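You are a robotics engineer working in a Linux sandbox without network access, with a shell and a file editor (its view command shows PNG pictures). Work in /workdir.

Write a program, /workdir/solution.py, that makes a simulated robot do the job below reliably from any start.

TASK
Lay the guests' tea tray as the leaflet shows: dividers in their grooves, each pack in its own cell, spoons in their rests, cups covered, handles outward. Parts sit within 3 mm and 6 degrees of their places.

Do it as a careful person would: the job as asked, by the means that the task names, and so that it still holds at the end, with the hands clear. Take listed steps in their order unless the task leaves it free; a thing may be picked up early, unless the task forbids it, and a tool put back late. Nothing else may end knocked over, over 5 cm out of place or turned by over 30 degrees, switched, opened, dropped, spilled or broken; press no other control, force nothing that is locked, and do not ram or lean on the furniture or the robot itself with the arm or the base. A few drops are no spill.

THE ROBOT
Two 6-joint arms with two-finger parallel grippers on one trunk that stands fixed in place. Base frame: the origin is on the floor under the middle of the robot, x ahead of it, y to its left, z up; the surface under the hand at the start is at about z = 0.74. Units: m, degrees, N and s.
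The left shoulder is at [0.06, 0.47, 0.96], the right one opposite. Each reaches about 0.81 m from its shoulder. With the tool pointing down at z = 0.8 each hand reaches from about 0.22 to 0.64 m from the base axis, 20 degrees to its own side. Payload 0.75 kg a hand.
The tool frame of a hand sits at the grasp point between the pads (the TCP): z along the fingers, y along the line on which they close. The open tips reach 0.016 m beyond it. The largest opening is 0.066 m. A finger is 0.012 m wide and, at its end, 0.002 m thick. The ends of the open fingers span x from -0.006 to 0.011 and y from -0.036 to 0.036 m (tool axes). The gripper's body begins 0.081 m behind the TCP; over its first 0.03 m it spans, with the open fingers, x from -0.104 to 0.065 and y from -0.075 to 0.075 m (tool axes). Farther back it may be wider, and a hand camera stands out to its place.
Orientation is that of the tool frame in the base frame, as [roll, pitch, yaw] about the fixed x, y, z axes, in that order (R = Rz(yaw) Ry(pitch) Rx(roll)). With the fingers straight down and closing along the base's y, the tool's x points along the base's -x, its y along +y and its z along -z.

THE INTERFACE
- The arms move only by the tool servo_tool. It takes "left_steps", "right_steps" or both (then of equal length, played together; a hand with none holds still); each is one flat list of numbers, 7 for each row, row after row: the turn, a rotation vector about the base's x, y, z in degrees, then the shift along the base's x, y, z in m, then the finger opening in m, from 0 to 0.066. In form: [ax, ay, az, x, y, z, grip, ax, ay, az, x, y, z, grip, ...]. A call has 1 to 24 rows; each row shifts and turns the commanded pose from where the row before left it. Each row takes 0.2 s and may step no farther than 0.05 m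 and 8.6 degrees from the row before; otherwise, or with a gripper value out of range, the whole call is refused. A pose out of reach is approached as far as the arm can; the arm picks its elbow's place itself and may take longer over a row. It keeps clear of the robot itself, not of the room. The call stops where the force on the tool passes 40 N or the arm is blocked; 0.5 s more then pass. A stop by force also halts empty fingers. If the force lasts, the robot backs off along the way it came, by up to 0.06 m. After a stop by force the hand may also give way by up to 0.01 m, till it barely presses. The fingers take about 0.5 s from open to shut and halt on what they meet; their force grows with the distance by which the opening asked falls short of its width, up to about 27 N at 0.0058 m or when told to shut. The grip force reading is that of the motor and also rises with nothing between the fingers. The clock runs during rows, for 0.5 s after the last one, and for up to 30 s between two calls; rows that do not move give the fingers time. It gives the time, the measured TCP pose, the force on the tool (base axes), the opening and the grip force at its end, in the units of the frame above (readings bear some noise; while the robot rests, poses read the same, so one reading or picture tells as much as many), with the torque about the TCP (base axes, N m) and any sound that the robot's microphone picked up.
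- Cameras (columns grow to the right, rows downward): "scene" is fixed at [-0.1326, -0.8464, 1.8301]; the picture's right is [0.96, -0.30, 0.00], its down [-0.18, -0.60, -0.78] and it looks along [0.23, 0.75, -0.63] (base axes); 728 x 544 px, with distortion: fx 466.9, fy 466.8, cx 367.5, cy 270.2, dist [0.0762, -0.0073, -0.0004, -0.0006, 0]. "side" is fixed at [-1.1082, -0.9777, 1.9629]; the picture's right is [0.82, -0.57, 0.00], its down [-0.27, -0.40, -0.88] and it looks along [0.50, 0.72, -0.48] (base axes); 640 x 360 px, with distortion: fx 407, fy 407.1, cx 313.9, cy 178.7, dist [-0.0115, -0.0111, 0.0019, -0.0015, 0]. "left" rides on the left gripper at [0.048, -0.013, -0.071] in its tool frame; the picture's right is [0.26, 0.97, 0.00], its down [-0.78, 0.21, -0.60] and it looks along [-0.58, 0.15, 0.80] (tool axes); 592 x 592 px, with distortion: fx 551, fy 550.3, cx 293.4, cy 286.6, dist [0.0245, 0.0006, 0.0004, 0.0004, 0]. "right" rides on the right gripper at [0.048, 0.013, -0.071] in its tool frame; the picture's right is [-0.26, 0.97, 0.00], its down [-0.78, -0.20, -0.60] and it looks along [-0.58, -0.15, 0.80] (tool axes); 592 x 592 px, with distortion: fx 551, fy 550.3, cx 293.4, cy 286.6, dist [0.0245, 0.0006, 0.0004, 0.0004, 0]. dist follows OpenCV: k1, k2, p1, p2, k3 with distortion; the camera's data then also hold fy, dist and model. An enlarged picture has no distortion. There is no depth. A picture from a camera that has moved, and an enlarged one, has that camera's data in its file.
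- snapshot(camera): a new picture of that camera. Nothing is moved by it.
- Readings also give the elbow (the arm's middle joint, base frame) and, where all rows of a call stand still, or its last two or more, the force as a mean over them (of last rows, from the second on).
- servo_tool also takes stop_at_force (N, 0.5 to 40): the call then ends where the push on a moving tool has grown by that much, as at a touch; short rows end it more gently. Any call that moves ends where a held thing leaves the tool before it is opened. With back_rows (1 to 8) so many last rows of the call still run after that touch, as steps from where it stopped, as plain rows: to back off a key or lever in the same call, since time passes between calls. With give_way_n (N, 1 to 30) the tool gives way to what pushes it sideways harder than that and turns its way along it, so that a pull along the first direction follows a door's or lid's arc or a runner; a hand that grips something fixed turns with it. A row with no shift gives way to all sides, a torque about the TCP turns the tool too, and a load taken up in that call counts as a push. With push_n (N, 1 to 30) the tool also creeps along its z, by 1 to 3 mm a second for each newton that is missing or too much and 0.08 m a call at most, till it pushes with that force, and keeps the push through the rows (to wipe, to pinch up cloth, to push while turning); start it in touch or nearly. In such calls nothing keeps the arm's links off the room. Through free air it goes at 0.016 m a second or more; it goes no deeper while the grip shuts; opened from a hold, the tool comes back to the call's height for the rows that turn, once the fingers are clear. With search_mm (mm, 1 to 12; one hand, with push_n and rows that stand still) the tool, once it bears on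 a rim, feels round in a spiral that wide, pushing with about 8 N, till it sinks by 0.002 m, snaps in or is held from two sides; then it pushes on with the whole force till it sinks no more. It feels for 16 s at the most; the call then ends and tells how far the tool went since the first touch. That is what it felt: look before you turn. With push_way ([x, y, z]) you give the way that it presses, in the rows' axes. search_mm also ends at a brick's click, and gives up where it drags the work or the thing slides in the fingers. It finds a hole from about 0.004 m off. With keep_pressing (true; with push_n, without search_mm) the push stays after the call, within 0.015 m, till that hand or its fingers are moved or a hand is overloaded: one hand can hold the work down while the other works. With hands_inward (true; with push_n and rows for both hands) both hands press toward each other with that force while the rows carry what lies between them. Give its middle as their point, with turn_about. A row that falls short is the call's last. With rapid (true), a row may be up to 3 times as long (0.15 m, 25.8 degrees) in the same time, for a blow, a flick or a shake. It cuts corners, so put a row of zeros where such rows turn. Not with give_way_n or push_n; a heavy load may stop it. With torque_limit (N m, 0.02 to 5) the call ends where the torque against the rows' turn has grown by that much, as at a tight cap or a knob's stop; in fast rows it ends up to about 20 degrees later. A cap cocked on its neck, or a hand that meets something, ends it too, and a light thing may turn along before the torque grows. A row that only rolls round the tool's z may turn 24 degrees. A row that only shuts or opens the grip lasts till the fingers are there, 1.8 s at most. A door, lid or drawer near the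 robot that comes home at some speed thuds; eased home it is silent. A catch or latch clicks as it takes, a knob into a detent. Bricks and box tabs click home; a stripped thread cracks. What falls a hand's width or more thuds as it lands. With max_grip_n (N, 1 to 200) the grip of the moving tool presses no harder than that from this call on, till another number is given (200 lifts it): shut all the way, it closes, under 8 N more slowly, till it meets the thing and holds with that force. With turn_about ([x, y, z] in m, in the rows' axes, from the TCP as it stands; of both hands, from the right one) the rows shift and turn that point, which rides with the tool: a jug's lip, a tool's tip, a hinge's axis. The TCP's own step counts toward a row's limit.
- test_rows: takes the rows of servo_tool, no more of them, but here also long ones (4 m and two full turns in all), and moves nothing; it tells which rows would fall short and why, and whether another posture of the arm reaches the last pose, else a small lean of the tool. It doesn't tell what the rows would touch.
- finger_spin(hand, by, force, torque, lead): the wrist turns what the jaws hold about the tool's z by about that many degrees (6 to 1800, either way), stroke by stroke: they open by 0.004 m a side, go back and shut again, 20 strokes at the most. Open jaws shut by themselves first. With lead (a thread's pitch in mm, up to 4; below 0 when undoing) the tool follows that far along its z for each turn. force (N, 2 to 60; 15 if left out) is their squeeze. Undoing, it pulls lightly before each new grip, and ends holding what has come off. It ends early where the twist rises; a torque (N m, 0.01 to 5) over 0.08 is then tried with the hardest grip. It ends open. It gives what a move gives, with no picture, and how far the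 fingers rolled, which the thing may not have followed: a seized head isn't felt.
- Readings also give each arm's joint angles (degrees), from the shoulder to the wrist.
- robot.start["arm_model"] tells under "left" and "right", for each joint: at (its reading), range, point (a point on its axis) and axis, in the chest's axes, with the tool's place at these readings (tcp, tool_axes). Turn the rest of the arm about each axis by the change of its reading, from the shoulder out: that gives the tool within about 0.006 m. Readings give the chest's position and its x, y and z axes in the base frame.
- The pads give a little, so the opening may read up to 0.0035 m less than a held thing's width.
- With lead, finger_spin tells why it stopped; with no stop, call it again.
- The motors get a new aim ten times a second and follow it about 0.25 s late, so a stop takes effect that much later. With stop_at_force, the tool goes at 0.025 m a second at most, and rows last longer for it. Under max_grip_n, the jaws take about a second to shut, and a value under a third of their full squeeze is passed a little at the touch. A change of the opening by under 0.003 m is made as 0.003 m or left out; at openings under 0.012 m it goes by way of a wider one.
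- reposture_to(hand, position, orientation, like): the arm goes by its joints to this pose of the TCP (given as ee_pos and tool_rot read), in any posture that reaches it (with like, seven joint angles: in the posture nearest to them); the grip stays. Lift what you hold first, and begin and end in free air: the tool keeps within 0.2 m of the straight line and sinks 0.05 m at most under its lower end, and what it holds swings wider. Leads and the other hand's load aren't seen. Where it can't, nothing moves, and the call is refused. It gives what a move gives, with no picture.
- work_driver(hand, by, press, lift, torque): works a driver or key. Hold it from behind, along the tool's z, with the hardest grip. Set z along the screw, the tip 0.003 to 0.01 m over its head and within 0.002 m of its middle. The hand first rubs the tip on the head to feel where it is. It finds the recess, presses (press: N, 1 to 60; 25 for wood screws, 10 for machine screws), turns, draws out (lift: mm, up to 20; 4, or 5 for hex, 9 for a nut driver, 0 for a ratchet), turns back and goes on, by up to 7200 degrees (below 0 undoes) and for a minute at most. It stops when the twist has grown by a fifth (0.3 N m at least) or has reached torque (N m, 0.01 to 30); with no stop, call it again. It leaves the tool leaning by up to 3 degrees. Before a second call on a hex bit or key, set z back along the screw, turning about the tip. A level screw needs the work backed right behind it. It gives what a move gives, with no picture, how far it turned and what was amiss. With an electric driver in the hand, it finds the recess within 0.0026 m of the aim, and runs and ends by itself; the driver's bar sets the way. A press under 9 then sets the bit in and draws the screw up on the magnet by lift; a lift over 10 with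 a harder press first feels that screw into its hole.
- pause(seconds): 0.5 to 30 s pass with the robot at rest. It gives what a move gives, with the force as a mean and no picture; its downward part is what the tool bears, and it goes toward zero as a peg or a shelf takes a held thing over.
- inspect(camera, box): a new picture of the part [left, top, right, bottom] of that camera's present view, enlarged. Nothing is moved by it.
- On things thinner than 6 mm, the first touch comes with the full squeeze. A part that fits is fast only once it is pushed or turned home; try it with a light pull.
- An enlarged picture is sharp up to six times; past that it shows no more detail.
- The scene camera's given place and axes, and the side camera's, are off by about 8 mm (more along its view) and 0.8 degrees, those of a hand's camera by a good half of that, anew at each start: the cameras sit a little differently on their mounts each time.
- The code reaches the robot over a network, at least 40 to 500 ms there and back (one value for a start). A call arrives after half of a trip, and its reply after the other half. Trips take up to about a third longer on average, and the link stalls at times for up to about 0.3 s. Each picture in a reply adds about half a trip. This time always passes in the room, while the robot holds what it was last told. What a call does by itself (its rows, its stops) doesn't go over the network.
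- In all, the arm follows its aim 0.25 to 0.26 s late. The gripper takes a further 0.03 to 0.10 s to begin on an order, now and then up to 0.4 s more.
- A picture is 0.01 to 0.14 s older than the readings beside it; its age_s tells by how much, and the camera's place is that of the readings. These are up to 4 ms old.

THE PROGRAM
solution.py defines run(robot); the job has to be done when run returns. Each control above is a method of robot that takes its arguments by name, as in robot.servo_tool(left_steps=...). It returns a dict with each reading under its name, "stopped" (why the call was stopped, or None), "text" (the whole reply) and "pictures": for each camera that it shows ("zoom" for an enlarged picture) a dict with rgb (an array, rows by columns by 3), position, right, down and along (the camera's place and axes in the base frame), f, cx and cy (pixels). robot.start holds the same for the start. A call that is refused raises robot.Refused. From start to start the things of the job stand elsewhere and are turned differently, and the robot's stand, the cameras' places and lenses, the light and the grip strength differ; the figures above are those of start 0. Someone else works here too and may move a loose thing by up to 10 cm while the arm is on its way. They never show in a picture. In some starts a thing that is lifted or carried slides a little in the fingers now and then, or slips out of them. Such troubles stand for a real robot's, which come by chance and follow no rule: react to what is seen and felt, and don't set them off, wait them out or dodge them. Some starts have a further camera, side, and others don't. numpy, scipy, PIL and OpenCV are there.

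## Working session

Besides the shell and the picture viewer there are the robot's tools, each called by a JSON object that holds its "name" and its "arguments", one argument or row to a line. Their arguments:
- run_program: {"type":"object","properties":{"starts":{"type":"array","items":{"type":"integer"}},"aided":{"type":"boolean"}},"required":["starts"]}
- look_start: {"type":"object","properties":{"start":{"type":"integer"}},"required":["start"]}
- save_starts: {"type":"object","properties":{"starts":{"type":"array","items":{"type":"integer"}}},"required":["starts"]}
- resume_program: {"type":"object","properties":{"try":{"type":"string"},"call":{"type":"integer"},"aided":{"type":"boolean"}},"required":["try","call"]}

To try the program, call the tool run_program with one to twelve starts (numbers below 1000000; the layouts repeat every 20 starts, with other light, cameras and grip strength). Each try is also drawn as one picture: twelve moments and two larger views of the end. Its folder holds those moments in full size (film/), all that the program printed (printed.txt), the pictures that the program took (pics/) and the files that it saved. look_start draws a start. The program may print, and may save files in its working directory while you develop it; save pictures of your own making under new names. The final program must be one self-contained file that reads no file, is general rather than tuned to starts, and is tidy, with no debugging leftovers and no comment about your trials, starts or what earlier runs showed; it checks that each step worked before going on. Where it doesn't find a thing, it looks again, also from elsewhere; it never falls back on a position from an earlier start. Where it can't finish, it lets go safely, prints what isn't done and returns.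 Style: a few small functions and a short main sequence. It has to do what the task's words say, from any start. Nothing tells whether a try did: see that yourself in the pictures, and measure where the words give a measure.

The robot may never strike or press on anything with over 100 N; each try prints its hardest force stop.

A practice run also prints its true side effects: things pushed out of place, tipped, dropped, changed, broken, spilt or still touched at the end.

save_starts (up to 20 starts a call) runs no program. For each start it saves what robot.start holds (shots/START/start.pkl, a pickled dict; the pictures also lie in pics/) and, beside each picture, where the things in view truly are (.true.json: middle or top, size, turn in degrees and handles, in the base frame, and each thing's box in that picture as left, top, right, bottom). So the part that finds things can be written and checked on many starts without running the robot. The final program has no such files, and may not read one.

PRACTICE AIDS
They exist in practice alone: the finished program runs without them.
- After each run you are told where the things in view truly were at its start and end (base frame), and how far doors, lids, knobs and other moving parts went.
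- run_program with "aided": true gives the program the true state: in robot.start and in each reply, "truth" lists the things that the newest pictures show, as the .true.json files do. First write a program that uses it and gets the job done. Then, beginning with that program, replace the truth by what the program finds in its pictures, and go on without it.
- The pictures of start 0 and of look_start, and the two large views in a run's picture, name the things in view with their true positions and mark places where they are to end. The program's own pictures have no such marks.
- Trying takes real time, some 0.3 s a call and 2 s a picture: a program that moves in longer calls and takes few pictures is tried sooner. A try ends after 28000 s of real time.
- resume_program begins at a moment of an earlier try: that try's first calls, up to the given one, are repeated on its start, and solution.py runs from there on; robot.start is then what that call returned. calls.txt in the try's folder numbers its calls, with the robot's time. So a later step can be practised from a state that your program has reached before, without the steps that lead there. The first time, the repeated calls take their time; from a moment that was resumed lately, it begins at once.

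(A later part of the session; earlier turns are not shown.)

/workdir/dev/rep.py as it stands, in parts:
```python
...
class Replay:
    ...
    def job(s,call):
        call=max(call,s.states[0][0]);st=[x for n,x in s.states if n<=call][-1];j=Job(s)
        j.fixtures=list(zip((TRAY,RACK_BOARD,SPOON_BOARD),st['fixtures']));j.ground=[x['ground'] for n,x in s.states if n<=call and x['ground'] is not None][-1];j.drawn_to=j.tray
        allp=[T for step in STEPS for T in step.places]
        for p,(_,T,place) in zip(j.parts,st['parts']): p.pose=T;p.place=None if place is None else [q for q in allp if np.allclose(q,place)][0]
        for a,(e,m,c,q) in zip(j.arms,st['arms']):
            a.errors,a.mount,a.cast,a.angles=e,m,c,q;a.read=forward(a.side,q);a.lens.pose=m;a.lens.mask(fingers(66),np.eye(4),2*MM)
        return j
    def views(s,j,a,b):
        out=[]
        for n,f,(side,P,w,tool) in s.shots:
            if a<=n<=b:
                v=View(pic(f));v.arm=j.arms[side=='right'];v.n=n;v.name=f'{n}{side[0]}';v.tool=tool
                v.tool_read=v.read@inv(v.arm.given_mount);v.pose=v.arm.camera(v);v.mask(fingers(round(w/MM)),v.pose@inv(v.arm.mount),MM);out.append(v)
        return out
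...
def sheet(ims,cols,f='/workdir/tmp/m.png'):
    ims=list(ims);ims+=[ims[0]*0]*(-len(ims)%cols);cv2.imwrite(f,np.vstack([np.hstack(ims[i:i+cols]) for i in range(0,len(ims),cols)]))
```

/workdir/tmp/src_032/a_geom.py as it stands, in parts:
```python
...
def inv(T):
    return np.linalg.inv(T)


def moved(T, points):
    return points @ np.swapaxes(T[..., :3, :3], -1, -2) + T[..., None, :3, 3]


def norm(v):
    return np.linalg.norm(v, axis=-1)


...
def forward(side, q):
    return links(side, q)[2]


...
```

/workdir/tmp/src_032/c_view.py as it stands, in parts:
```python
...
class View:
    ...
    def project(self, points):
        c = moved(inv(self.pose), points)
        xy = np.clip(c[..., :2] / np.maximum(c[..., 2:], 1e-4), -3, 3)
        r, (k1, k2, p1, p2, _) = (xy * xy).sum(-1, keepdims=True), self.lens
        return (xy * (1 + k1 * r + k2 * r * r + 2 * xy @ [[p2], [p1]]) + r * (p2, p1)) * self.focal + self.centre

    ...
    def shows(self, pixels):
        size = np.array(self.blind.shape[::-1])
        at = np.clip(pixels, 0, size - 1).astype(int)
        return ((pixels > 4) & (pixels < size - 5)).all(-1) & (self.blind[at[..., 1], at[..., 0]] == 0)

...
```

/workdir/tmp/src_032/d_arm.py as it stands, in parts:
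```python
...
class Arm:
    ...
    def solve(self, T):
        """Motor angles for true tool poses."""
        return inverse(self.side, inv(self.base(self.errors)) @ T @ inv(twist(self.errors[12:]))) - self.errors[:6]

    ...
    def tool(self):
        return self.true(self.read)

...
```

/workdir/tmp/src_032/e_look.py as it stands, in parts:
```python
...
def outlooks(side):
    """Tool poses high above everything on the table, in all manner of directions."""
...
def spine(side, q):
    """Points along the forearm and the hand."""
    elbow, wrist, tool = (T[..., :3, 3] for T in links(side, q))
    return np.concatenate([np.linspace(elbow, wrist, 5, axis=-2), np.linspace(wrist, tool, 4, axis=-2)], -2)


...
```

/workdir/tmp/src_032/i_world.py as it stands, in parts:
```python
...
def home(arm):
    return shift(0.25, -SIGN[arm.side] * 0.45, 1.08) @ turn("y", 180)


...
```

```bash
cd /workdir && cat src/i_world.py
```

```text
# ---------------------------------------------------------------- what is known of the table

GOOD, SURE = 0.36, 0.45
SEARCH_AREA = (0.24, 0.72), (-0.52, 0.66)
SEARCH_POINTS = list(itertools.product((0.37, 0.58), (-0.39, -0.17, 0.06, 0.29, 0.52)))


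def stands_on(slab, at, T):
    return (abs((inv(at) @ T)[:2, 3]) < slab.corners[:, :2].max(0)).all()


class Part:
    """A part with its pose (None while it is held or lost) and the place in the tray that it has been given."""

    def __init__(self, name, step, colour):
        self.name, self.kind, self.colour = name, step.kind, colour
        self.pose = self.place = None
        self.last_seen, self.given_up = np.array([0.5, -SIGN[step.side] * 0.35]), False

    def lose(self):
        self.last_seen, self.pose, self.place = self.pose[:2, 3], None, None


class Job:
    """The arms, where the tray, the boards and the parts are, and which places are in doubt."""

    def __init__(self, robot):
        self.arms = [Arm(robot, side) for side in SIGN]
        self.arms[0].partner, self.arms[1].partner = self.arms[::-1]
        self.parts = [Part(name, step, colour) for step in STEPS for name, colour in zip(step.names, step.colours)]
        self.fixtures, self.doubts, self.shunned, self.patience = [], [], [], 25
        self.ground, self.drawn_to = np.full(np.round(np.ptp(AREA, axis=1) / MM).astype(int), np.float32(TABLE)), np.eye(4)

    @property
    def tray(self):
        return self.fixtures[0][1]

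    def standing(self, but=None):
        return [(part.kind.shape, part.pose) for part in self.parts if part is not but and part.pose is not None]

    def terrain(self, but=None):
        return Terrain(self.ground, self.fixtures + self.standing(but), self.shunned)

    def around(self, point, but=None):
        """The things that may hide something at a point."""
        return [(shape, T, -0.4 * MM) for shape, T in self.fixtures + self.standing(but) if norm(T[:2, 3] - point[:2]) < shape.radius + 0.1]

    def move_fixture(self, k, T):
        """Notes a new pose of the tray or a board, and of what stands on it."""
        shape, old = self.fixtures[k]
        T = shift(*T[:2, 3], TABLE) @ turn("z", heading(T))
        for part in self.parts:
            if part.pose is not None and stands_on(shape, old, part.pose):
                part.pose = T @ inv(old) @ part.pose
        self.fixtures[k] = shape, T


def home(arm):
    return shift(0.25, -SIGN[arm.side] * 0.45, 1.08) @ turn("y", 180)


def park(arm, terrain):
    if arm.adrift or norm((arm.tool - home(arm))[:3, 3]) > 0.04:
        arm.follow(route(arm, home(arm), terrain, hand(66)))
        arm.jump(home(arm))


def travel(job, arm, goal, load=()):
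    """Takes the tool to a pose over everything, after the other hand has made room."""
    terrain = job.terrain()
    park(arm.partner, terrain)
    body = np.vstack([hand(round(arm.width / MM)), load]) if len(load) else hand(66)
    arm.follow(route(arm, goal, terrain, body), 0.7 if len(load) else 1)
    if arm.adrift:
        arm.jump(goal)


def look_round(arm, earlier):
    """Views of the arm's side of the table from directions that the earlier ones lack."""
    points, views = grid((0.27, 0.74), (-0.12, 0.64) if arm.side == "left" else (-0.5, 0.25), 0.05, TABLE + 0.04), []
    for _ in range(9):
        arm.move(best_outlook(arm, points.reshape(-1, 3), earlier + views, 0.38), 1)
        views.append(arm.look())
    arm.move(home(arm), 1)
    return views


def survey(job):
    """Looks over the whole table with both hands until they are calibrated on what they see."""
    views = []
    for arm in job.arms:
        arm.jump(home(arm))
    for _ in range(3):
        for arm in job.arms:
            views += look_round(arm, [view for view in views if view.arm is arm])
            calibrate_camera(arm, [view for view in views if view.arm is arm])
        align_views(job.arms, views)
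        job.fixtures = find_fixtures(views)
        for reaches, freedom in STAGES:
            job.fixtures, misfit = bundle(job.arms, views, job.fixtures, reaches, freedom)
        note("calibrated", misfit, job.tray[:2, 3], heading(job.tray))  #D
        if misfit < 1.35:
            break
    return views


def resting_poses(job, part, views, area):
    """Scored poses of a part: in its stands or places if it is thin, else on level ground where its colour shows."""
    kind, known = part.kind, [(shape, T, 0) for shape, T in job.standing()]
    if not kind.thin:
        for spot in likely_spots(kind, part.colour, views, job.terrain().supports(area, 0.005), known)[:12]:
            yield identify(kind, part.colour, views, spot, known)
        return
    stands = (job.fixtures[1][1] @ shift(np.array([-75, 0, 75]) * MM, 0, 8 * MM) if kind is DIVIDERS
              else job.fixtures[2][1] @ shift(np.array([-90, -35]) * MM, -76 * MM, 20 * MM))
    for T in [*stands, *(job.tray @ place for step in STEPS if step.kind is kind for place in step.places)]:
        if all(norm(T[:3, 3] - other[:3, 3]) > 0.012 for _, other, _ in known):
            T, score, _ = fit(kind.shape, T, best_views(views, T[:3, 3], 8), (6, 4, 2, 1, 1), spread(2, 3), job.around(T[:3, 3]))
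            yield score * (score > SURE), T


def fallen_poses(job, part, views, area):
    """Scored poses of a part that may lie in any way, the best first."""
    kind, found = part.kind, []
    for view in views:
        view.mark_strange(job.fixtures, job.standing())
    fits = [fit(kind.shape, T, views, (8, 5, 3, 2), spread(8, 4), job.around(T[:3, 3]))
            for T in likely_poses(kind, part.colour, views, job.terrain(), area)]
    for T, _, _ in sorted(fits, key=lambda f: -f[1] * strange_edges(views, moved(f[0], kind.shape.edges[:, :3])).mean())[:3]:
        others = job.around(T[:3, 3])
        found.append(scored(kind, part.colour, views, best_of_look_alikes(kind, views, T, others), others))
    note(" fallen", part.name, *["%.2f %s %.0f" % (s, (T[:3, 3] * 1e3).round(), tilt(T)) for s, T in found])  #D
    return sorted(found, key=lambda f: -f[0])


def locate_lost(job, search, views, area, enough):
    for part in sorted(job.parts, key=lambda part: part.kind is MILKS):
        for score, T in search(job, part, views, area) if part.pose is None else ():
            if score > enough and all(shape.depth(moved(inv(other) @ T, part.kind.inside)).max() < 3 * MM for shape, other in job.standing()):
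                part.pose = T
                note(" located", part.name, score, T[:3, 3] * 1e3, tilt(T))  #D
                break


def look_over(job, area):
    """New views of an area, by the hand on whose side it lies."""
    arm, views = job.arms[int(np.mean(area[1]) < 0.04)], []
    arm.gap, points = OPEN, grid(*area, 0.03, TABLE + 0.03).reshape(-1, 3)
    for _ in range(4 if all(part.pose is not None or part.given_up for part in job.parts) else 6):
        travel(job, arm, best_outlook(arm, points, views, 0.28))
        views.append(arm.look())
    return views


def refind_fixture(job, k, views):
    """Fits the tray or a board to views of it, wherever near its last place it now stands."""
    (shape, old), others = job.fixtures[k], [(shape, T, 1.5 * MM) for shape, T in job.standing()]
    rough = find_slab(views, shape, old[1, 3] + np.array([-0.12, 0.12]), heading(old) + np.arange(-30, 31, 2), job.fixtures[:k] + job.fixtures[k + 1:])
    fits = [fit(shape, T, views, (12, 8, 5, 3, 2, 1, 1), spread((0.01, 0.01, 4), (10, 10, 0.05)), others) for T in (old, rough)]
    T, score, _ = max(fits, key=lambda f: f[1])
    note(" fixture", k, [round(f[1], 2) for f in fits], dp(old, T))  #D
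    if score > 0.3:
        job.move_fixture(k, T)


def review(job, point):
    """Looks over the surroundings of a point anew and brings up to date whatever stands there."""
    note("REVIEW", np.array(point))  #D
    area = np.array([np.clip(point[k] + np.array([-0.15, 0.15]), *SEARCH_AREA[k]) for k in (0, 1)])
    views, (low, high) = look_over(job, area), area.T
    for k, (shape, T) in enumerate(job.fixtures):
        if (abs(T[:2, 3] - (low + high) / 2) < (high - low) / 2 + 0.06).all():
            refind_fixture(job, k, views)
    for part in job.parts:
        if part.pose is not None and ((low < part.pose[:2, 3]) & (part.pose[:2, 3] < high)).all():
            confirm(job, part, views)
    locate_lost(job, fallen_poses, views, area, SURE)
    locate_lost(job, resting_poses, views, area, GOOD)
    keep("job", state(job))  #D


def confirm(job, part, views, rise=2):
    """Fits a part anew. If it should be in plain sight and is not there, it counts as lost."""
    shape, others = part.kind.shape, job.around(part.pose[:3, 3], part)
    reaches = (10, 6, 3, 2, 1.5) if len(views) == 1 else (5, 3, 2, 1, 1)
    T, score, _ = fit(shape, part.pose, views, reaches, spread(1, np.where(abs(part.pose[2, :3]) > 0.9, rise, 2)), others)
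    samples = sum(len(view.outline(shape, T, others)[0]) for view in views)
    note("  confirm", part.name, score, samples, dp(part.pose, T))  #D
    if score > 0.3:
        part.pose = T
    elif samples > 30:
        part.lose()
    return score > 0.3


def recover(job):
    """Looks anew at each doubtful place, then farther and farther round for whatever is lost."""
    while job.doubts:
        point = job.doubts[0]
        job.doubts = [other for other in job.doubts if norm(other - point) > 0.06]
        review(job, point)
    for part in job.parts:
        for point in sorted(SEARCH_POINTS, key=lambda point: norm(point - part.last_seen)):
            if part.pose is None and not part.given_up:
                review(job, point)
        part.given_up = part.pose is None


def take_stock(job):
    """Finds everything on the table, and marks what else stands there as an obstacle."""
    views = survey(job)
    locate_lost(job, resting_poses, views, SEARCH_AREA, SURE)
    job.ground = bare_ground(views, job.fixtures + job.standing())
    recover(job)
    job.ground = bare_ground(views, job.fixtures + job.standing())
    keep("job", state(job))  #D
```

```bash
cd /workdir && cat src/j_job.py; cat dev/debug.py dev/hook.py
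```

```text
# ---------------------------------------------------------------- handling

SEARCH_OFFSETS = [turn("z", 137.5 * k)[:2, 0] * 0.55 * MM * k ** 0.5 for k in range(15)]


def holding(arm, carry):
    return arm.gap == 0 and abs(arm.width / MM - carry.width) < min(4.5, 0.6 * carry.width)


def let_go(arm, width):
    arm.set_gap(opening(width) * MM)
    arm.move(arm.tool @ shift(z=-BACK))


def pick(job, part, carry):
    """Takes a part up; gives its pose in the tool's frame."""
    arm, above = carry.arm, carry.start @ carry.grip @ shift(z=-BACK)
    part.pose, arm.gap = carry.start, opening(carry.width) * MM
    travel(job, arm, above)
    for back in (0.03, 0):
        if not confirm(job, part, [arm.look()]) or apart(part.kind, carry.start, part.pose) > 6 * MM:
            arm.move(above)
            raise Trouble("it is not where it was", carry.start)
        tool = part.pose @ carry.grip @ shift(z=-back)
        arm.move(tool)
        arm.trim(PINCH, moved(tool, PINCH[None])[0], (2 if back else 1) * MM, tries=4)
    if carry.press:
        arm.dip(PINCH, moved(tool, PINCH[None])[0], carry.press)
    arm.set_gap(0, max_grip_n=part.kind.squeeze)
    off = untwist(inv(arm.tool) @ part.pose @ carry.grip)
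    note("  gripped", arm.width * 1e3, dp(np.eye(4), twist(off)))  #D
    part.lose()
    if not holding(arm, carry):
        let_go(arm, carry.width)
        raise Trouble("the grip missed", tool)
    return twist(off * (0, 1, 0, 1, 0, 1)) @ inv(carry.grip)


def held_pose(arm, shape, hold, views, others=()):
    """Where a part sits in the fingers, between which it may have slid or turned."""
    fits = []
    for angle, dz in itertools.product((0, -8, 8, -18, 18), (0, 6 * MM, -6 * MM)):
        slip = shift(*PINCH) @ shift(z=dz) @ turn("y", angle) @ shift(*-PINCH)
        fits.append(fit(shape, arm.tool @ slip @ hold, views, (16, 10, 6, 3, 2, 2), spread(1, 1) * len(views), others))
        if fits[-1][1] > 0.5:
            break
    T, score, _ = max(fits, key=lambda f: f[1])
    note("  held" if len(views) == 1 else "  watched", score, len(fits), dp(arm.tool @ hold, T))  #D
    return inv(arm.tool) @ T if score > 0.25 else hold


def watched_hold(job, arm, shape, hold):
    """The hold as the other hand's camera finds it from two sides, measured against the tray itself."""
    watcher, views, seen = arm.partner, [], []
    for _ in range(2):
        T = arm.tool @ hold
        others = [(fingers(round(arm.width / MM)), arm.tool, MM), (PALM, arm.tool, 0), *[(*thing, MM) for thing in job.standing()]]
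        watcher.move(best_vantage(watcher, [(shape, T, MM), (TRAY, job.tray, 0)], others, views), 1)
        view = watcher.look(np.r_[moved(T, shape.corners), T[:3, 3] + 0.07 * np.r_[np.eye(3), -np.eye(3)]])
        tray, score, _ = fit_about(TRAY, job.tray, [view], (18, 12, 7, 4, 2, 2), spread(0.15, 3), [*others, (shape, T, 4 * MM)])
        about = shift(*T[:3, 3]) @ turn("z", heading(job.tray))  #D
        note("  tray", score, len(view.outline(TRAY, tray, others)[0]), dp(about, tray @ inv(job.tray) @ about))  #D
        keep("watch", arm.tool, hold, job.tray, arm.width, state(job))  #D
        view.pose = job.tray @ inv(tray) @ view.pose
        views.append(view)
        seen += [(view, arm.tool)] if score > 0.25 else []
    if not seen:
        raise Trouble("the tray is not where it was", job.tray)
    for view, tool in seen:
        view.pose = arm.tool @ inv(tool) @ view.pose
    return held_pose(arm, shape, hold, [view for view, _ in seen], [*others, (TRAY, job.tray, 0)])


def enter(arm, foot, mouth):
    """Tries gently to pass a point of the held part through a narrow mouth."""
    arm.trim(foot, mouth, 0.35 * MM, 2.3 * MM)
    for more in (0.05, 0.45):
        arm.dip(foot, mouth, 3 * MM, more)
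        note("   enter", (moved(arm.tool, foot[None])[0] - mouth) * 1e3, arm.force)  #D
        if moved(arm.tool, foot[None])[0, 2] < mouth[2] - 2.5 * MM:
            return True
    return False


def lower(arm, end, hold):
    """Lowers a held part in short steps; gives the height at which it came to bear."""
    before, height = np.inf, (arm.tool @ hold - end)[2, 3]
    while MM < height < before - MM:
        arm.move(shift(z=max(height - 8 * MM, -3 * MM)) @ end @ inv(hold), 0.3, touching=True)
        before, height = height, (arm.tool @ hold - end)[2, 3]
        note("   lower", dp(end, arm.tool @ hold), arm.force)  #D
    return height


def insert(job, arm, kind, hold, end):
    """Feels a held part into a place of the tray, in a spiral round where it is seen to be."""
    rim = kind.rim
    for k, offset in enumerate(SEARCH_OFFSETS):
        if k % 3 == 0:
            hold = watched_hold(job, arm, kind.shape, hold)
        if np.degrees(norm(untwist(inv(end) @ arm.tool @ hold)[:3])) > 1.2:
            arm.move(shift(z=rim + 4 * MM) @ end @ inv(hold))
        aim = end @ shift(*offset)
        if enter(arm, hold[:3, 3], aim[:3, 3] + (0, 0, rim)):
            rim = lower(arm, aim, hold)
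            note("  lowered to", rim * 1e3, "try", k + 1, dp(end, arm.tool @ hold))  #D
            if rim > 3.5 * MM:
                hold = watched_hold(job, arm, kind.shape, hold)
                rim = (arm.tool @ hold - end)[2, 3]
            if rim < 3.5 * MM:
                return hold
        arm.trim(hold[:3, 3], end[:3, 3] + (0, 0, rim), MM, 3 * MM, 2)
    raise Trouble("it does not go in", end)


def even_out(job, arm, hold, end):
    """Slides a held spoon along its rests, which do not guide it lengthwise."""
    for _ in range(3):
        hold = watched_hold(job, arm, SPOON, hold)
        off = (inv(end) @ arm.tool @ hold)[:3, 3]
        note("  lowered spoon", _, dp(end, arm.tool @ hold))  #D
        if abs(off[1]) < MM and off[2] < 2.5 * MM:
            return
        arm.trim(hold[:3, 3], end[:3, 3] + (0, 0, MM), 0.4 * MM, tries=6)


def put(job, arm, kind, hold, end):
    """Carries a held part to a place of the tray, to its stand or to level ground."""
    in_tray = any(norm((job.tray @ place - end)[:3, 3]) < 5 * MM for step in STEPS if step.kind is kind for place in step.places)
    rim = kind.rim * in_tray
    travel(job, arm, shift(z=rim + 0.02) @ end @ inv(hold), moved(hold, skin(kind.shape.hulls, 10 * MM)))
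    hold = held_pose(arm, kind.shape, hold, [arm.look()])
    arm.move(shift(z=rim + 6 * MM) @ end @ inv(hold))
    if not in_tray:
        lower(arm, end, hold)
    elif kind is SPOONS:
        even_out(job, arm, insert(job, arm, kind, hold, end), end)
    else:
        insert(job, arm, kind, hold, end)


def carry_over(job, part, carry):
    """One carry. If the part cannot be put where it should go, it goes back to where it came from."""
    arm, hold = carry.arm, pick(job, part, carry)
    try:
        put(job, arm, part.kind, hold, carry.end)
    except Trouble as trouble:
        note("TROUBLE in put", trouble, arm.width * 1e3, arm.tool[:3, 3] * 1e3)  #D
        job.doubts.append(arm.tool[:2, 3])
        if holding(arm, carry):
            put(job, arm, part.kind, hold, carry.start)
            part.pose = carry.start
        raise
    finally:
        let_go(arm, carry.width)
    part.pose = carry.end @ carry.settle
    if not confirm(job, part, [arm.look()], 0.4):
        raise Trouble("it does not stand where it was put", carry.end)
    part.pose = carry.end @ carry.settle


def draw_tray(job):
    """Draws the tray nearer by its rim where the arms could not otherwise serve all its places."""
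    terrain = job.terrain()
    loose = [(shape, T) for shape, T in job.standing() if not stands_on(TRAY, job.tray, T)]
    pull = (better_tray_pose(job.arms, job.tray, Terrain(job.ground, job.fixtures[1:] + loose)) - job.tray)[:3, 3]
    note("pull", pull * 1e3)  #D
    if not pull.any():
        return
    holds = np.array([job.tray @ turn("z", side) @ shift(along, -(0.167 if side % 180 else 0.117), z) @ turn("z", flip) @ turn("y", 180 + lean)
                      for side, flip, lean, z in itertools.product((0, 90, 180, 270), (0, 180), range(-40, 41, 10), (0.0285, 0.0295))
                      for along in np.arange(-0.15, 0.151, 0.01) if abs(along) < (0.101 if side % 180 else 1)]) @ shift(*-PINCH)
    aside = norm(unit((holds - job.tray)[:, :2, 3]) - unit(pull[:2]))
    costs = np.array([reach_cost(arm, holds) + reach_cost(arm, shift(*pull) @ holds) for arm in job.arms])
    costs += terrain.crowding(holds, hand(17)) + (aside / 0.12) ** 2 + 500 * holds[:, 2, 3]
    a, k = np.unravel_index(costs.argmin(), costs.shape)
    if np.isinf(costs.min()):
        return
    arm, grip = job.arms[a], inv(job.tray) @ holds[k]
    note(" pull grip", arm.side, costs.min() - 380, grip[:3, 3] * 1e3, 180 - tilt(grip))  #D
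    travel(job, arm, holds[k] @ shift(z=-BACK))
    T, score, _ = fit(TRAY, job.tray, [arm.look()], (8, 4, 2, 1, 1), spread(0.2, 1.5), [(*thing, MM) for thing in job.standing()])
    note("  tray", score, dp(job.tray, T))  #D
    if score < 0.25:
        raise Trouble("the tray is not where it was", job.tray)
    job.move_fixture(0, T)
    arm.gap = 17 * MM
    for back in (0.015, 0):
        arm.move(job.tray @ grip @ shift(z=-back))
        arm.trim(PINCH, moved(job.tray @ grip @ shift(z=-back), PINCH[None])[0], MM, tries=4)
    arm.set_gap(0, max_grip_n=200)
    note(" rim gripped", arm.width * 1e3)  #D
    start = arm.tool
    try:
        arm.follow([arm.solve(shift(*np.linspace(0 * pull, pull, 4)[1:].T) @ start)], 0.25)
        for _ in range(3):
            note(" pulled", ((arm.tool - start)[:3, 3] - pull) * 1e3, arm.force)  #D
            if norm((arm.tool - start)[:3, 3] - pull) > 4 * MM:
                arm.move(shift(*pull) @ start, 0.25)
    finally:
        arm.bias = np.zeros(6)
        arm.move(arm.tool, 0.3, touching=True)
        job.move_fixture(0, shift(*(arm.tool - start)[:2, 3]) @ job.tray)
        let_go(arm, 6)
    review(job, job.tray[:2, 3])


# ---------------------------------------------------------------- the job

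def seated(job, part, place):
    """Whether a part sits in a place. All but the spoons are centred by the place itself."""
    offs = [untwist(inv(job.tray @ place @ twin) @ part.pose) for twin in part.kind.twins]
    off = min(offs, key=lambda x: norm(x[:3]))
    angle = np.degrees(norm(off[:3] * ((1, 0.4, 1) if part.kind is SPOONS else (1, 1, len(offs) <= 4))))
    if norm(off[3:]) < 0.02: note("  off", part.name, off[3:] * 1e3, angle)  #D
    return norm(off[3:5]) < (2.8 if part.kind is SPOONS else 5) * MM and abs(off[5]) < 4.5 * MM and angle < 4.5


def open_places(job, step):
    """The step's places that are still to be filled, the farthest first. A cover needs its cup."""
    filled = [part.place for part in job.parts if part.place is not None]
    tasks = [(name, place) for name, place in zip(step.names, step.places) if not any(place is other for other in filled)
             and (step.kind is not COVERS or any((place == other)[:2, 3].all() for other in filled))]
    return sorted(tasks, key=lambda task: -norm((job.tray @ task[1])[:3, 3] - shoulder(step.side)))


def next_carry(job, step, parts, place):
    """The cheapest way to begin bringing one of these parts to a place."""
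    goal = job.tray @ place
    strays = [part for part in parts if stands_on(TRAY, job.tray, part.pose)]
    parts = [part for part in parts if norm((part.pose - goal)[:2, 3]) < 0.03] or strays or parts
    plans = [(plan_carry(job.arms, step.kind, part.pose, goal, [], job.terrain(part)), part) for part in parts]
    if min(carry.cost for carry, _ in plans) > CARRY_COST + 2.5:
        plans = []
        for part in parts:
            others = [other.pose for other in job.parts if other is not part and other.kind is step.kind and other.pose is not None]
            vacant = [T for T in (job.tray @ place for _, place in open_places(job, step)) if all(norm((T - other)[:2, 3]) > 0.03 for other in others)]
            stops = possible_stops(step.kind, part.pose, vacant, job.tray, job.terrain(part))
            plans.append((plan_carry(job.arms, step.kind, part.pose, goal, stops, job.terrain(part)), part))
    return min(plans, key=lambda plan: plan[0].cost)


def advance(job, step, name, place):
    """Makes one carry toward filling a place; tells whether there is more to do."""
    recover(job)
    free = [part for part in job.parts if part.name == name and part.place is None and part.pose is not None]
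    for part in free:
        if seated(job, part, place):
            part.place = place
            return False
    if not free:
        return False
    if norm((job.drawn_to - job.tray)[:2, 3]) > 0.015:
        draw_tray(job)
        job.drawn_to = job.tray
        return True
    carry, part = next_carry(job, step, free, place)
    note("CARRY", name, carry.arm.side, carry.cost, carry.start[:2, 3], tilt(carry.start), carry.end[:2, 3], tilt(carry.end), "lean", 180 - tilt(np.array([carry.start, carry.end]) @ carry.grip), carry.width, "press" * int(carry.press > 0))  #D
    keep("job", state(job))  #D
    if np.isinf(carry.cost):
        job.doubts.append(part.pose[:2, 3])
        part.lose()
        return False
    job.shunned += [carry.start @ carry.grip, carry.end @ carry.grip]
    carry_over(job, part, carry)
    return True


def check(job):
    """Looks the tray over, and frees the places whose parts do not sit as they should."""
    job.doubts.append(job.tray[:2, 3])
    recover(job)
    for part in job.parts:
        if part.place is not None and not seated(job, part, part.place):
            part.place = None


def persist(job, action, *details):
    """Repeats an action while it tells that there is more to do, and after trouble while patience lasts."""
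    job.shunned = []
    for _ in range(12):
        try:
            if job.patience == 0 or not action(job, *details):
                return
        except Trouble as trouble:
            note("TROUBLE", details[1:2], trouble)  #D
            job.doubts += [T[:2, 3] for T in trouble.poses]
            job.patience -= 1


def lay(job, step):
    """One step of the leaflet. What its check finds undone gets two more turns."""
    for _ in range(3):
        tasks = open_places(job, step)
        for name, place in tasks:
            persist(job, advance, step, name, place)
        if tasks:
            persist(job, check)


def run(robot):
    job = Job(robot)
    try:
        take_stock(job)
        for step in 2 * STEPS:  # the second round mends what was disturbed later
            lay(job, step)
        for arm in job.arms:
            park(arm, job.terrain())
    except Trouble as trouble:
        print("Stopped:", trouble)
    for part in job.parts:
        if part.place is None:
            print("Not done:", part.name)


import pickle as _pk, time as _tm, traceback as _tb
np.set_printoptions(precision=3, suppress=True, linewidth=200)
class Recorder:
    def __init__(s, robot):
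        s.r, s.Refused, s.start, s.f, s.n, s.truth = robot, robot.Refused, robot.start, open('log.pkl', 'wb'), 0, robot.start.get('truth')
        s.keep('start', {}, robot.start)
    def keep(s, name, k, r):
        d = {a: b for a, b in r.items() if a != 'pictures'}
        d['pictures'] = {c: {a: b for a, b in p.items() if a != 'rgb'} for c, p in r.get('pictures', {}).items()}
        s.last = d; s.time = d.get('time_s', s.__dict__.get('time', 0)); s.truth = d.get('truth', s.truth)
        _pk.dump((name, k, d), s.f); s.f.flush()
    def __getattr__(s, name):
        def call(**k):
            s.n += 1
            if s.time > CAP and k.get('camera') != 'scene': raise TimeoutError('cap')
            try: r = getattr(s.r, name)(**k)
            except s.Refused as e:
                _pk.dump((name, k, {'refused': str(e)}), s.f); raise
            s.keep(name, k, r); return r
        return call
_run = run
def run(robot):
    global REC
    REC = robot if 'replay' in dir(type(robot)) else Recorder(robot)
    try: _run(REC)
    except Exception: note('CRASH', _tb.format_exc()); print('CRASH', _tb.format_exc().splitlines()[-1])
    try: REC.snapshot(camera='scene')
    except Exception: pass
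    import resource; print('cpu %.0f s, %d MB' % (_tm.process_time(), resource.getrusage(0).ru_maxrss / 1024))

def state(job):
    return dict(fixtures=[T for _, T in job.fixtures], parts=[(p.name, p.pose, p.place) for p in job.parts], arms=[(a.errors, a.mount, getattr(a, 'cast', None), a.angles) for a in job.arms], ground=None if getattr(job, 'kept', 0) is job.ground else (setattr(job, 'kept', job.ground) or job.ground))
def note(*a):
    if a[0].startswith('   ') and not VERBOSE: return
    print('%4.0f' % REC.time, '#%d' % REC.n, *[('%.2f' % x if isinstance(x, (float, np.floating)) else np.round(x, 2) if isinstance(x, np.ndarray) else x) for x in a], file=NOTES, flush=True)
def dp(A, B):
    x = untwist(inv(A) @ B); return 'mm[%.1f %.1f %.1f] deg[%.1f %.1f %.1f]' % (*x[3:] * 1e3, *np.degrees(x[:3]))
def keep(name, *a):
    _pk.dump(('keep', name, a), REC.f); REC.f.flush()
VERBOSE = True
CAP = 2400
NOTES = open('notes.txt', 'w')


# dev only: lets parts go in mid-carry, to practise finding them again
_travel, _carry_over = travel, carry_over
ODDS = {DIVIDERS: .4, PACKS: .15, BOTTLES: .35, MILKS: .25, SPOONS: .7, CUPS: .5, COVERS: .5}
DROP = dict(part=None, done=set(), rng=None)
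def carry_over(job, part, carry):
    if DROP['rng'] is None: DROP['rng'] = np.random.default_rng(int(abs(job.tray[0, 3]) * 1e7))
    far = norm((carry.end - carry.start)[:2, 3]) > 0.1
    DROP['part'] = (part, carry) if far and id(part) not in DROP['done'] and DROP['rng'].uniform() < ODDS[part.kind] else None
    DROP['done'].add(id(part))
    _carry_over(job, part, carry)
def travel(job, arm, goal, load=()):
    if len(load) and DROP['part']:
        (part, carry), DROP['part'], real = DROP['part'], None, arm.robot
        class Slip:
            def servo_tool(s, **k):
                rows = np.reshape(k[arm.side + '_steps'], (-1, 7)); cut = int(DROP['rng'].uniform(0.15, 0.85) * len(rows))
                rows[cut:, 6] = min(0.066, arm.width + 0.012); arm.robot = real
                real.servo_tool(**{arm.side + '_steps': rows[:cut + 2].ravel().tolist()})
                r = dict(real.servo_tool(**{arm.side + '_steps': [0.0] * 7})); r['stopped'] = 'the held thing left the tool (hook)'
                return r
        park(arm.partner, job.terrain()); arm.robot = Slip()
    _travel(job, arm, goal, load)
CAP = 2100
```

```bash
cd /workdir && cat dev/tl.sh dev/wv.py dev/rep.py; dev/tl.sh 032_start52 0 140 '.' 170 | head -90
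```

```text
#!/bin/bash
# tl.sh RUN from to : condensed timeline
awk -v a=$2 -v b=$3 '{n=substr($2,2)+0} n>=a && n<=b' /workdir/runs/$1/notes.txt | grep -E "${4:-CARRY|TROUBLE|pull |located|SHORT|lowered}" | sed -E 's/stopped in row [0-9]+ \((left|right) hand\): //; s/; the commanded pose is now the measured one//; s/ +/ /g; s/^ ?[0-9]+ //; s/np.float64//g' | cut -c1-${5:-125}
"""wv.py RUN kindname call..: the two watched views before these calls, with fits"""
from rep import *
R=Replay(sys.argv[1]);ims=[]
W=[];n=-1
for name,a,r in R.raw:
    if name!='keep': n+=1
    elif a=='watch': W.append((n,r))
for arg in sys.argv[2:]:
    kn,call=arg.split(":");call=int(call);shape=globals()[kn]
    j=R.job(call);vs=[]
    for n,(tool,hold,tray,width,st) in [w for w in W if w[0]<=call][-2:]:
        v=R.views(j,n,n)[0];T=tool@hold
        standing=[(p.kind.shape,P,MM) for p,(_,P,_) in zip(j.parts,st['parts']) if P is not None]
        others=[(fingers(round(width/MM)),tool,MM),(PALM,tool,0),*standing]
        t,score,_=fit_about(TRAY,tray,[v],(18,12,7,4,2,2),spread(0.15,3),[*others,(shape,T,4*MM)]);v.pose=tray@inv(t)@v.pose;vs.append(v)
    T2,s,_=fit_about(shape,T,vs,(14,9,5,3,2,2),spread(1.5,3),[*others,(TRAY,tray,0)]);print(call,s,dp(T,T2),(inv(tray)@T2)[:3,3]*1e3,[(inv(R.true_tray(call))@np.r_[t['centre'],1])[:3]*1e3 for t in R.truth(call,{'CUP':'tea cup','COVER':'cover','SPOON':'spoon'}.get(kn,'zz'))])
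    ims+=[cv2.resize(draw(v,[(TRAY,tray),(shape,T2)],others=others),(440,440)) for v in vs]
sheet(ims,min(4,len(ims)))
"""rebuilds views and job states of a dev run"""
from off import *
class Replay:
    def __init__(s,run):
        s.run=run=run if '/' in run else '/workdir/runs/'+run;s.raw=calls(run);s.files=[f for f in sorted(glob.glob(run+'/pics/*.png'),key=lambda f:int(os.path.basename(f).split('_')[0])) if '/000_' not in f]
        s.start=with_pics(run,0,s.raw[0][2]);s.shots=[];s.states=[];s.replies=[];n=-1;k=0
        s.files=[f for f in s.files]
        for name,a,r in s.raw:
            if name!='keep':
                n+=1;s.replies.append(r)
                if name in('snapshot','inspect'): k+=1
            elif a=='view': s.shots.append((n,s.files[k-1],r))
            elif a=='job': s.states.append((n,r[0]))
        s.ground=next((st['ground'] for _,st in s.states if st['ground'] is not None),None)
    def job(s,call):
        call=max(call,s.states[0][0]);st=[x for n,x in s.states if n<=call][-1];j=Job(s)
        j.fixtures=list(zip((TRAY,RACK_BOARD,SPOON_BOARD),st['fixtures']));j.ground=[x['ground'] for n,x in s.states if n<=call and x['ground'] is not None][-1];j.drawn_to=j.tray
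        allp=[T for step in STEPS for T in step.places]
        for p,(_,T,place) in zip(j.parts,st['parts']): p.pose=T;p.place=None if place is None else [q for q in allp if np.allclose(q,place)][0]
        for a,(e,m,c,q) in zip(j.arms,st['arms']):
            a.errors,a.mount,a.cast,a.angles=e,m,c,q;a.read=forward(a.side,q);a.lens.pose=m;a.lens.mask(fingers(66),np.eye(4),2*MM)
        return j
    def views(s,j,a,b):
        out=[]
        for n,f,(side,P,w,tool) in s.shots:
            if a<=n<=b:
                v=View(pic(f));v.arm=j.arms[side=='right'];v.n=n;v.name=f'{n}{side[0]}';v.tool=tool
                v.tool_read=v.read@inv(v.arm.given_mount);v.pose=v.arm.camera(v);v.mask(fingers(round(w/MM)),v.pose@inv(v.arm.mount),MM);out.append(v)
        return out
    def truth(s,call,name):
        return [t for t in s.replies[call].get('truth',[]) if name in t['name']]
    def true_tray(s,call):
        t=[t for r in s.replies[:call+1] for t in r.get('truth',[]) if t['name']=='tea tray'][-1];return shift(*t['centre'][:2],TABLE)@turn('z',t['yaw'])
def sheet(ims,cols,f='/workdir/tmp/m.png'):
    ims=list(ims);ims+=[ims[0]*0]*(-len(ims)%cols);cv2.imwrite(f,np.vstack([np.hstack(ims[i:i+cols]) for i in range(0,len(ims),cols)]))
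#22 mount 0.87 0.88 mm[-2.4 5.4 -2.2] deg[0.5 -0.2 -0.0]
#41 mount 0.88 0.88 mm[1.8 -7.7 -2.3] deg[-0.4 -0.1 0.1]
#41 calibrated 1.17 [0.49 0.13] -92.46
#41 located divider 0.58 [420.26 534.44 748.92] 0.83
#41 located divider 0.63 [423.84 459.09 748.36] 1.04
#41 located divider 0.67 [427.21 383.06 748.24] 2.18
#41 located green tea 0.63 [530.48 432.42 748.31] 0.21
#41 located breakfast tea 0.70 [583.45 580.44 756.49] 89.84
#41 located coffee 0.66 [568.22 372.03 748.09] 0.31
#41 located sugar 0.68 [527.61 496.26 748.54] 0.35
#41 located bottle 0.57 [ 448.78 -169.79 748.13] 0.33
#41 located spoon 0.62 [ 345.32 -114.89 761.1 ] 2.84
#41 located spoon 0.64 [ 342.9 -170.3 760.04] 0.89
#41 located cup 0.72 [ 551.52 -300.39 748.72] 0.14
#41 located cup 0.69 [ 571.16 -218.62 747.49] 14.85
#41 located cover 0.60 [ 300.2 -305.73 748.86] 0.23
#41 located cover 0.60 [ 441.36 -247.56 748.7 ] 0.08
#41 located milk 0.54 [355.13 550.78 748.75] 1.64
#41 located milk 0.63 [290.12 423.56 748.19] 1.22
#41 pull [-180. -30. 0.]
#41 pull grip right 53.32 [ 167. -104.5 36.5] 0.00
#43 tray 0.46 mm[0.8 0.6 0.1] deg[0.0 0.1 -0.0]
#46 trim 2 [ 0.35 -0.34 0.07] [ 0.06 0.22 -0.51]
#47 trim 0 [ 0.04 -0.06 -0.11] [ 0.06 0.18 -0.51]
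#48 rim gripped 5.90
#49 pulled [17.86 0.14 1.28] [ 8. 6.9 -4.7]
#50 SHORT ["right hand out of reach, approached as far as the arm can: row 4 (row 4: the arm would meet the robot's body; short by 0.005 m and 1.0 degrees)"]
#50 pulled [15.57 -1.74 1.36] [ 7.3 6.9 -6.5]
#51 SHORT ["right hand out of reach, approached as far as the arm can: row 1 (row 1: the arm would meet the robot's body; short by 0.008 m and 2.0 degrees)"]
#51 pulled [14.96 -1.85 1.26] [ 7.4 5.3 -5. ]
#52 SHORT ["right hand out of reach, approached as far as the arm can: row 1 (row 1: the arm would meet the robot's body; short by 0.009 m and 2.0 degrees)"]
#55 SHORT ["right hand out of reach, approached as far as the arm can: row 1 (row 1: the arm would meet the robot's body; short by 0.012 m and 3.0 degrees)"]
#55 REVIEW [0.33 0.09]
#66 fixture 0 [(0.1), (0.71)] mm[16.1 24.4 0.1] deg[-0.0 -0.0 -9.1]
#66 CARRY divider left 1.07 [0.43 0.38] 2.18 [0.43 0.1 ] 0.00 lean [2.18 0. ] 56.50 
#68 confirm divider 0.61 60 mm[-1.1 -0.7 0.2] deg[-0.2 0.7 -0.0]
#70 trim 1 [ 0.05 -1.53 -0.94] [-0.04 -0. -0.02]
#71 confirm divider 0.56 60 mm[-0.5 -0.1 0.1] deg[-0.1 0.5 -0.1]
#76 trim 3 [-0.81 1.25 0.69] [ 0.03 0.08 -0.02]
#77 gripped 55.80 mm[0.5 0.6 -1.0] deg[0.0 -0.2 -0.3]
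#79 held 0.50 1 mm[-0.9 1.2 0.4] deg[0.2 0.5 0.1]
#82 tray 0.00 0 mm[0.0 0.0 0.0] deg[0.0 0.0 0.0]
#84 tray 0.00 0 mm[-0.0 0.0 0.0] deg[0.0 0.0 0.0]
#84 TROUBLE in put the tray is not where it was 55.80 [428.3 93.08 841.5 ]
#88 held 0.63 1 mm[-0.4 1.2 0.4] deg[0.2 0.3 0.0]
#90 lower mm[2.9 3.9 14.2] deg[1.2 -0.5 0.0] [-2.9 -0.2 24.4]
#92 TROUBLE ('divider',) the tray is not where it was
#92 REVIEW [0.43 0.09]
#100 fixture 0 [(0.69), (0.69)] mm[0.0 -0.0 -0.0] deg[-0.0 0.0 0.0]
#100 REVIEW [0.35 0.08]
#108 fixture 0 [(0.65), (0.65)] mm[-0.1 -0.0 -0.0] deg[-0.0 -0.0 -0.1]
#108 CARRY divider left 1.46 [0.42 0.53] 0.83 [0.43 0.1 ] 0.00 lean [8.81 8. ] 56.50 
#111 confirm divider 0.63 60 mm[-1.3 -0.1 -0.8] deg[-0.1 -0.6 -0.2]
#116 trim 3 [-0.92 2.51 0.75] [ 0.06 0.23 -0.05]
#117 confirm divider 0.64 60 mm[0.1 -0.2 -0.1] deg[-0.1 -0.0 0.1]
#119 trim 1 [ 0.55 0.46 -0.1 ] [ 0.18 0.14 -0.11]
#120 gripped 56.10 mm[-0.1 1.1 2.1] deg[-0.6 -0.2 -0.5]
#122 TROUBLE in put the held thing left the tool (hook) 0.00 [423.15 522.15 838.12]
#124 TROUBLE ('divider',) the held thing left the tool (hook)
#124 REVIEW [0.42 0.52]
#139 fixture 1 [(0.66), (0.66)] mm[0.6 0.3 -0.1] deg[-0.0 0.0 0.0]
#139 confirm divider 0.57 415 mm[0.4 0.1 -0.3] deg[-0.2 -0.2 -0.2]
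#139 confirm divider 0.19 340 mm[-0.6 -0.1 -4.7] deg[-0.0 -0.3 0.2]
#139 confirm green tea 0.68 614 mm[0.5 -0.1 -0.7] deg[0.1 -0.5 0.1]
#139 confirm sugar 0.65 692 mm[0.6 -0.0 -0.3] deg[0.3 -0.6 -0.3]
#139 confirm milk 0.67 508 mm[-0.3 0.2 0.1] deg[0.2 0.9 0.0]
#139 confirm milk 0.66 376 mm[0.4 0.2 0.1] deg[-0.2 -0.7 -0.0]
#139 fallen divider 0.66 [425. 432. 764.] 87 0.62 [422. 534. 796.] 178 0.23 [491. 608. 778.] 127
#139 located divider 0.66 [424.78 431.7 763.57] 87.45
#139 fallen divider 0.32 [504. 634. 749.] 84 0.62 [422. 536. 748.] 2 0.26 [493. 619. 779.] 130
#139 located divider 0.62 [422.01 535.87 748.46] 2.07
#139 CARRY divider left 3.26 [0.42 0.54] 2.07 [0.43 0.1 ] 0.00 lean [13.93 16. ] 56.50 
 File "solution.py", line 1584, in carry_over
 put(job, arm, part.kind, hold, carry.end)
 ~~~^^^^^^^^^^^^^^^^^^^^^^^^^^^^^^^^^^^^^^
 File "solution.py", line 1577, in put
 insert(job, arm, kind, hold, end)
 ~~~~~~^^^^^^^^^^^^^^^^^^^^^^^^^^^
 File "solution.py", line 1538, in insert
 hold = watched_hold(job, arm, kind.shape, hold)
 File "solution.py", line 1497, in watched_hold
 view = watcher.look(np.r_[moved(T, shape.corners), T[:3, 3] + 0.07 * np.r_[np.eye(3), -np.eye(3)]])
 File "solution.py", line 490, in look
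 view = View(self.robot.inspect(camera=self.side, box=box)["pictures"]["zoom"])
 ~~~~~~~~~~~~~~~~~~^^^^^^^^^^^^^^^^^^^^^^^^^^^
 File "solution.py", line 1768, in call
 if s.time > CAP and k.get('camera') != 'scene': raise TimeoutError('cap')
 ^^^^^^^^^^^^^^^^^^^^^^^^^
TimeoutError: cap
During handling of the above exception, another exception occurred:
```

```bash
cd /workdir/dev && cat > x1.py <<'E'
from rep import *
R=Replay('032_start52')
W=[];n=-1
for name,a,r in R.raw:
    if name!='keep': n+=1
    elif a=='watch': W.append((n,r))
n,(tool,hold,tray,width,st)=W[0]
j=R.job(n)
for a,(e,m,c,q) in zip(j.arms,st['arms']): a.angles=q; a.read=forward(a.side,q)
arm=j.arms[0];w=j.arms[1]
print(w.tool, w.angles, arm.angles)
w.angles=w.solve(home(w))
T0=tool@hold;spot=T0[:3,3]
view=copy.copy(w.lens);T=outlooks(w.side);print(len(T))
T=T[view.shows(view.project(moved(inv(T), spot + 0.05 * np.r_[np.eye(3), -np.eye(3)]))).all(1)];print(len(T))
ways = spine(w.side, np.linspace(w.angles, w.solve(T), 7)[1:])
gaps = norm(ways[..., None, :] - spine(arm.side, arm.angles)).min((0, 2, 3));print(np.sort(gaps)[::-1][:40], (gaps>0.24).sum())
vs=R.views(j,80,85)
sheet([cv2.resize(v.rgb[...,::-1],(440,440)) for v in vs],2)
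E
python3 x1.py
```

```text
[[-0.034 -0.965  0.262  0.341]
 [-0.98   0.084  0.18  -0.169]
 [-0.196 -0.25  -0.948  0.955]
 [ 0.     0.     0.     1.   ]] [ 49.181   2.165 110.389  -5.659  50.513 -36.98 ] [ 46.871  42.201  67.574  -3.774  71.749 -52.464]
1478
133
[0.58  0.579 0.577 0.576 0.575 0.575 0.573 0.573 0.569 0.568 0.568 0.567 0.566 0.565 0.564 0.562 0.561 0.561 0.56  0.559 0.559 0.556 0.553 0.551 0.547 0.544 0.542 0.54  0.527 0.518 0.511 0.51  0.507
 0.505 0.496 0.49  0.486 0.485 0.484 0.484] 113
```

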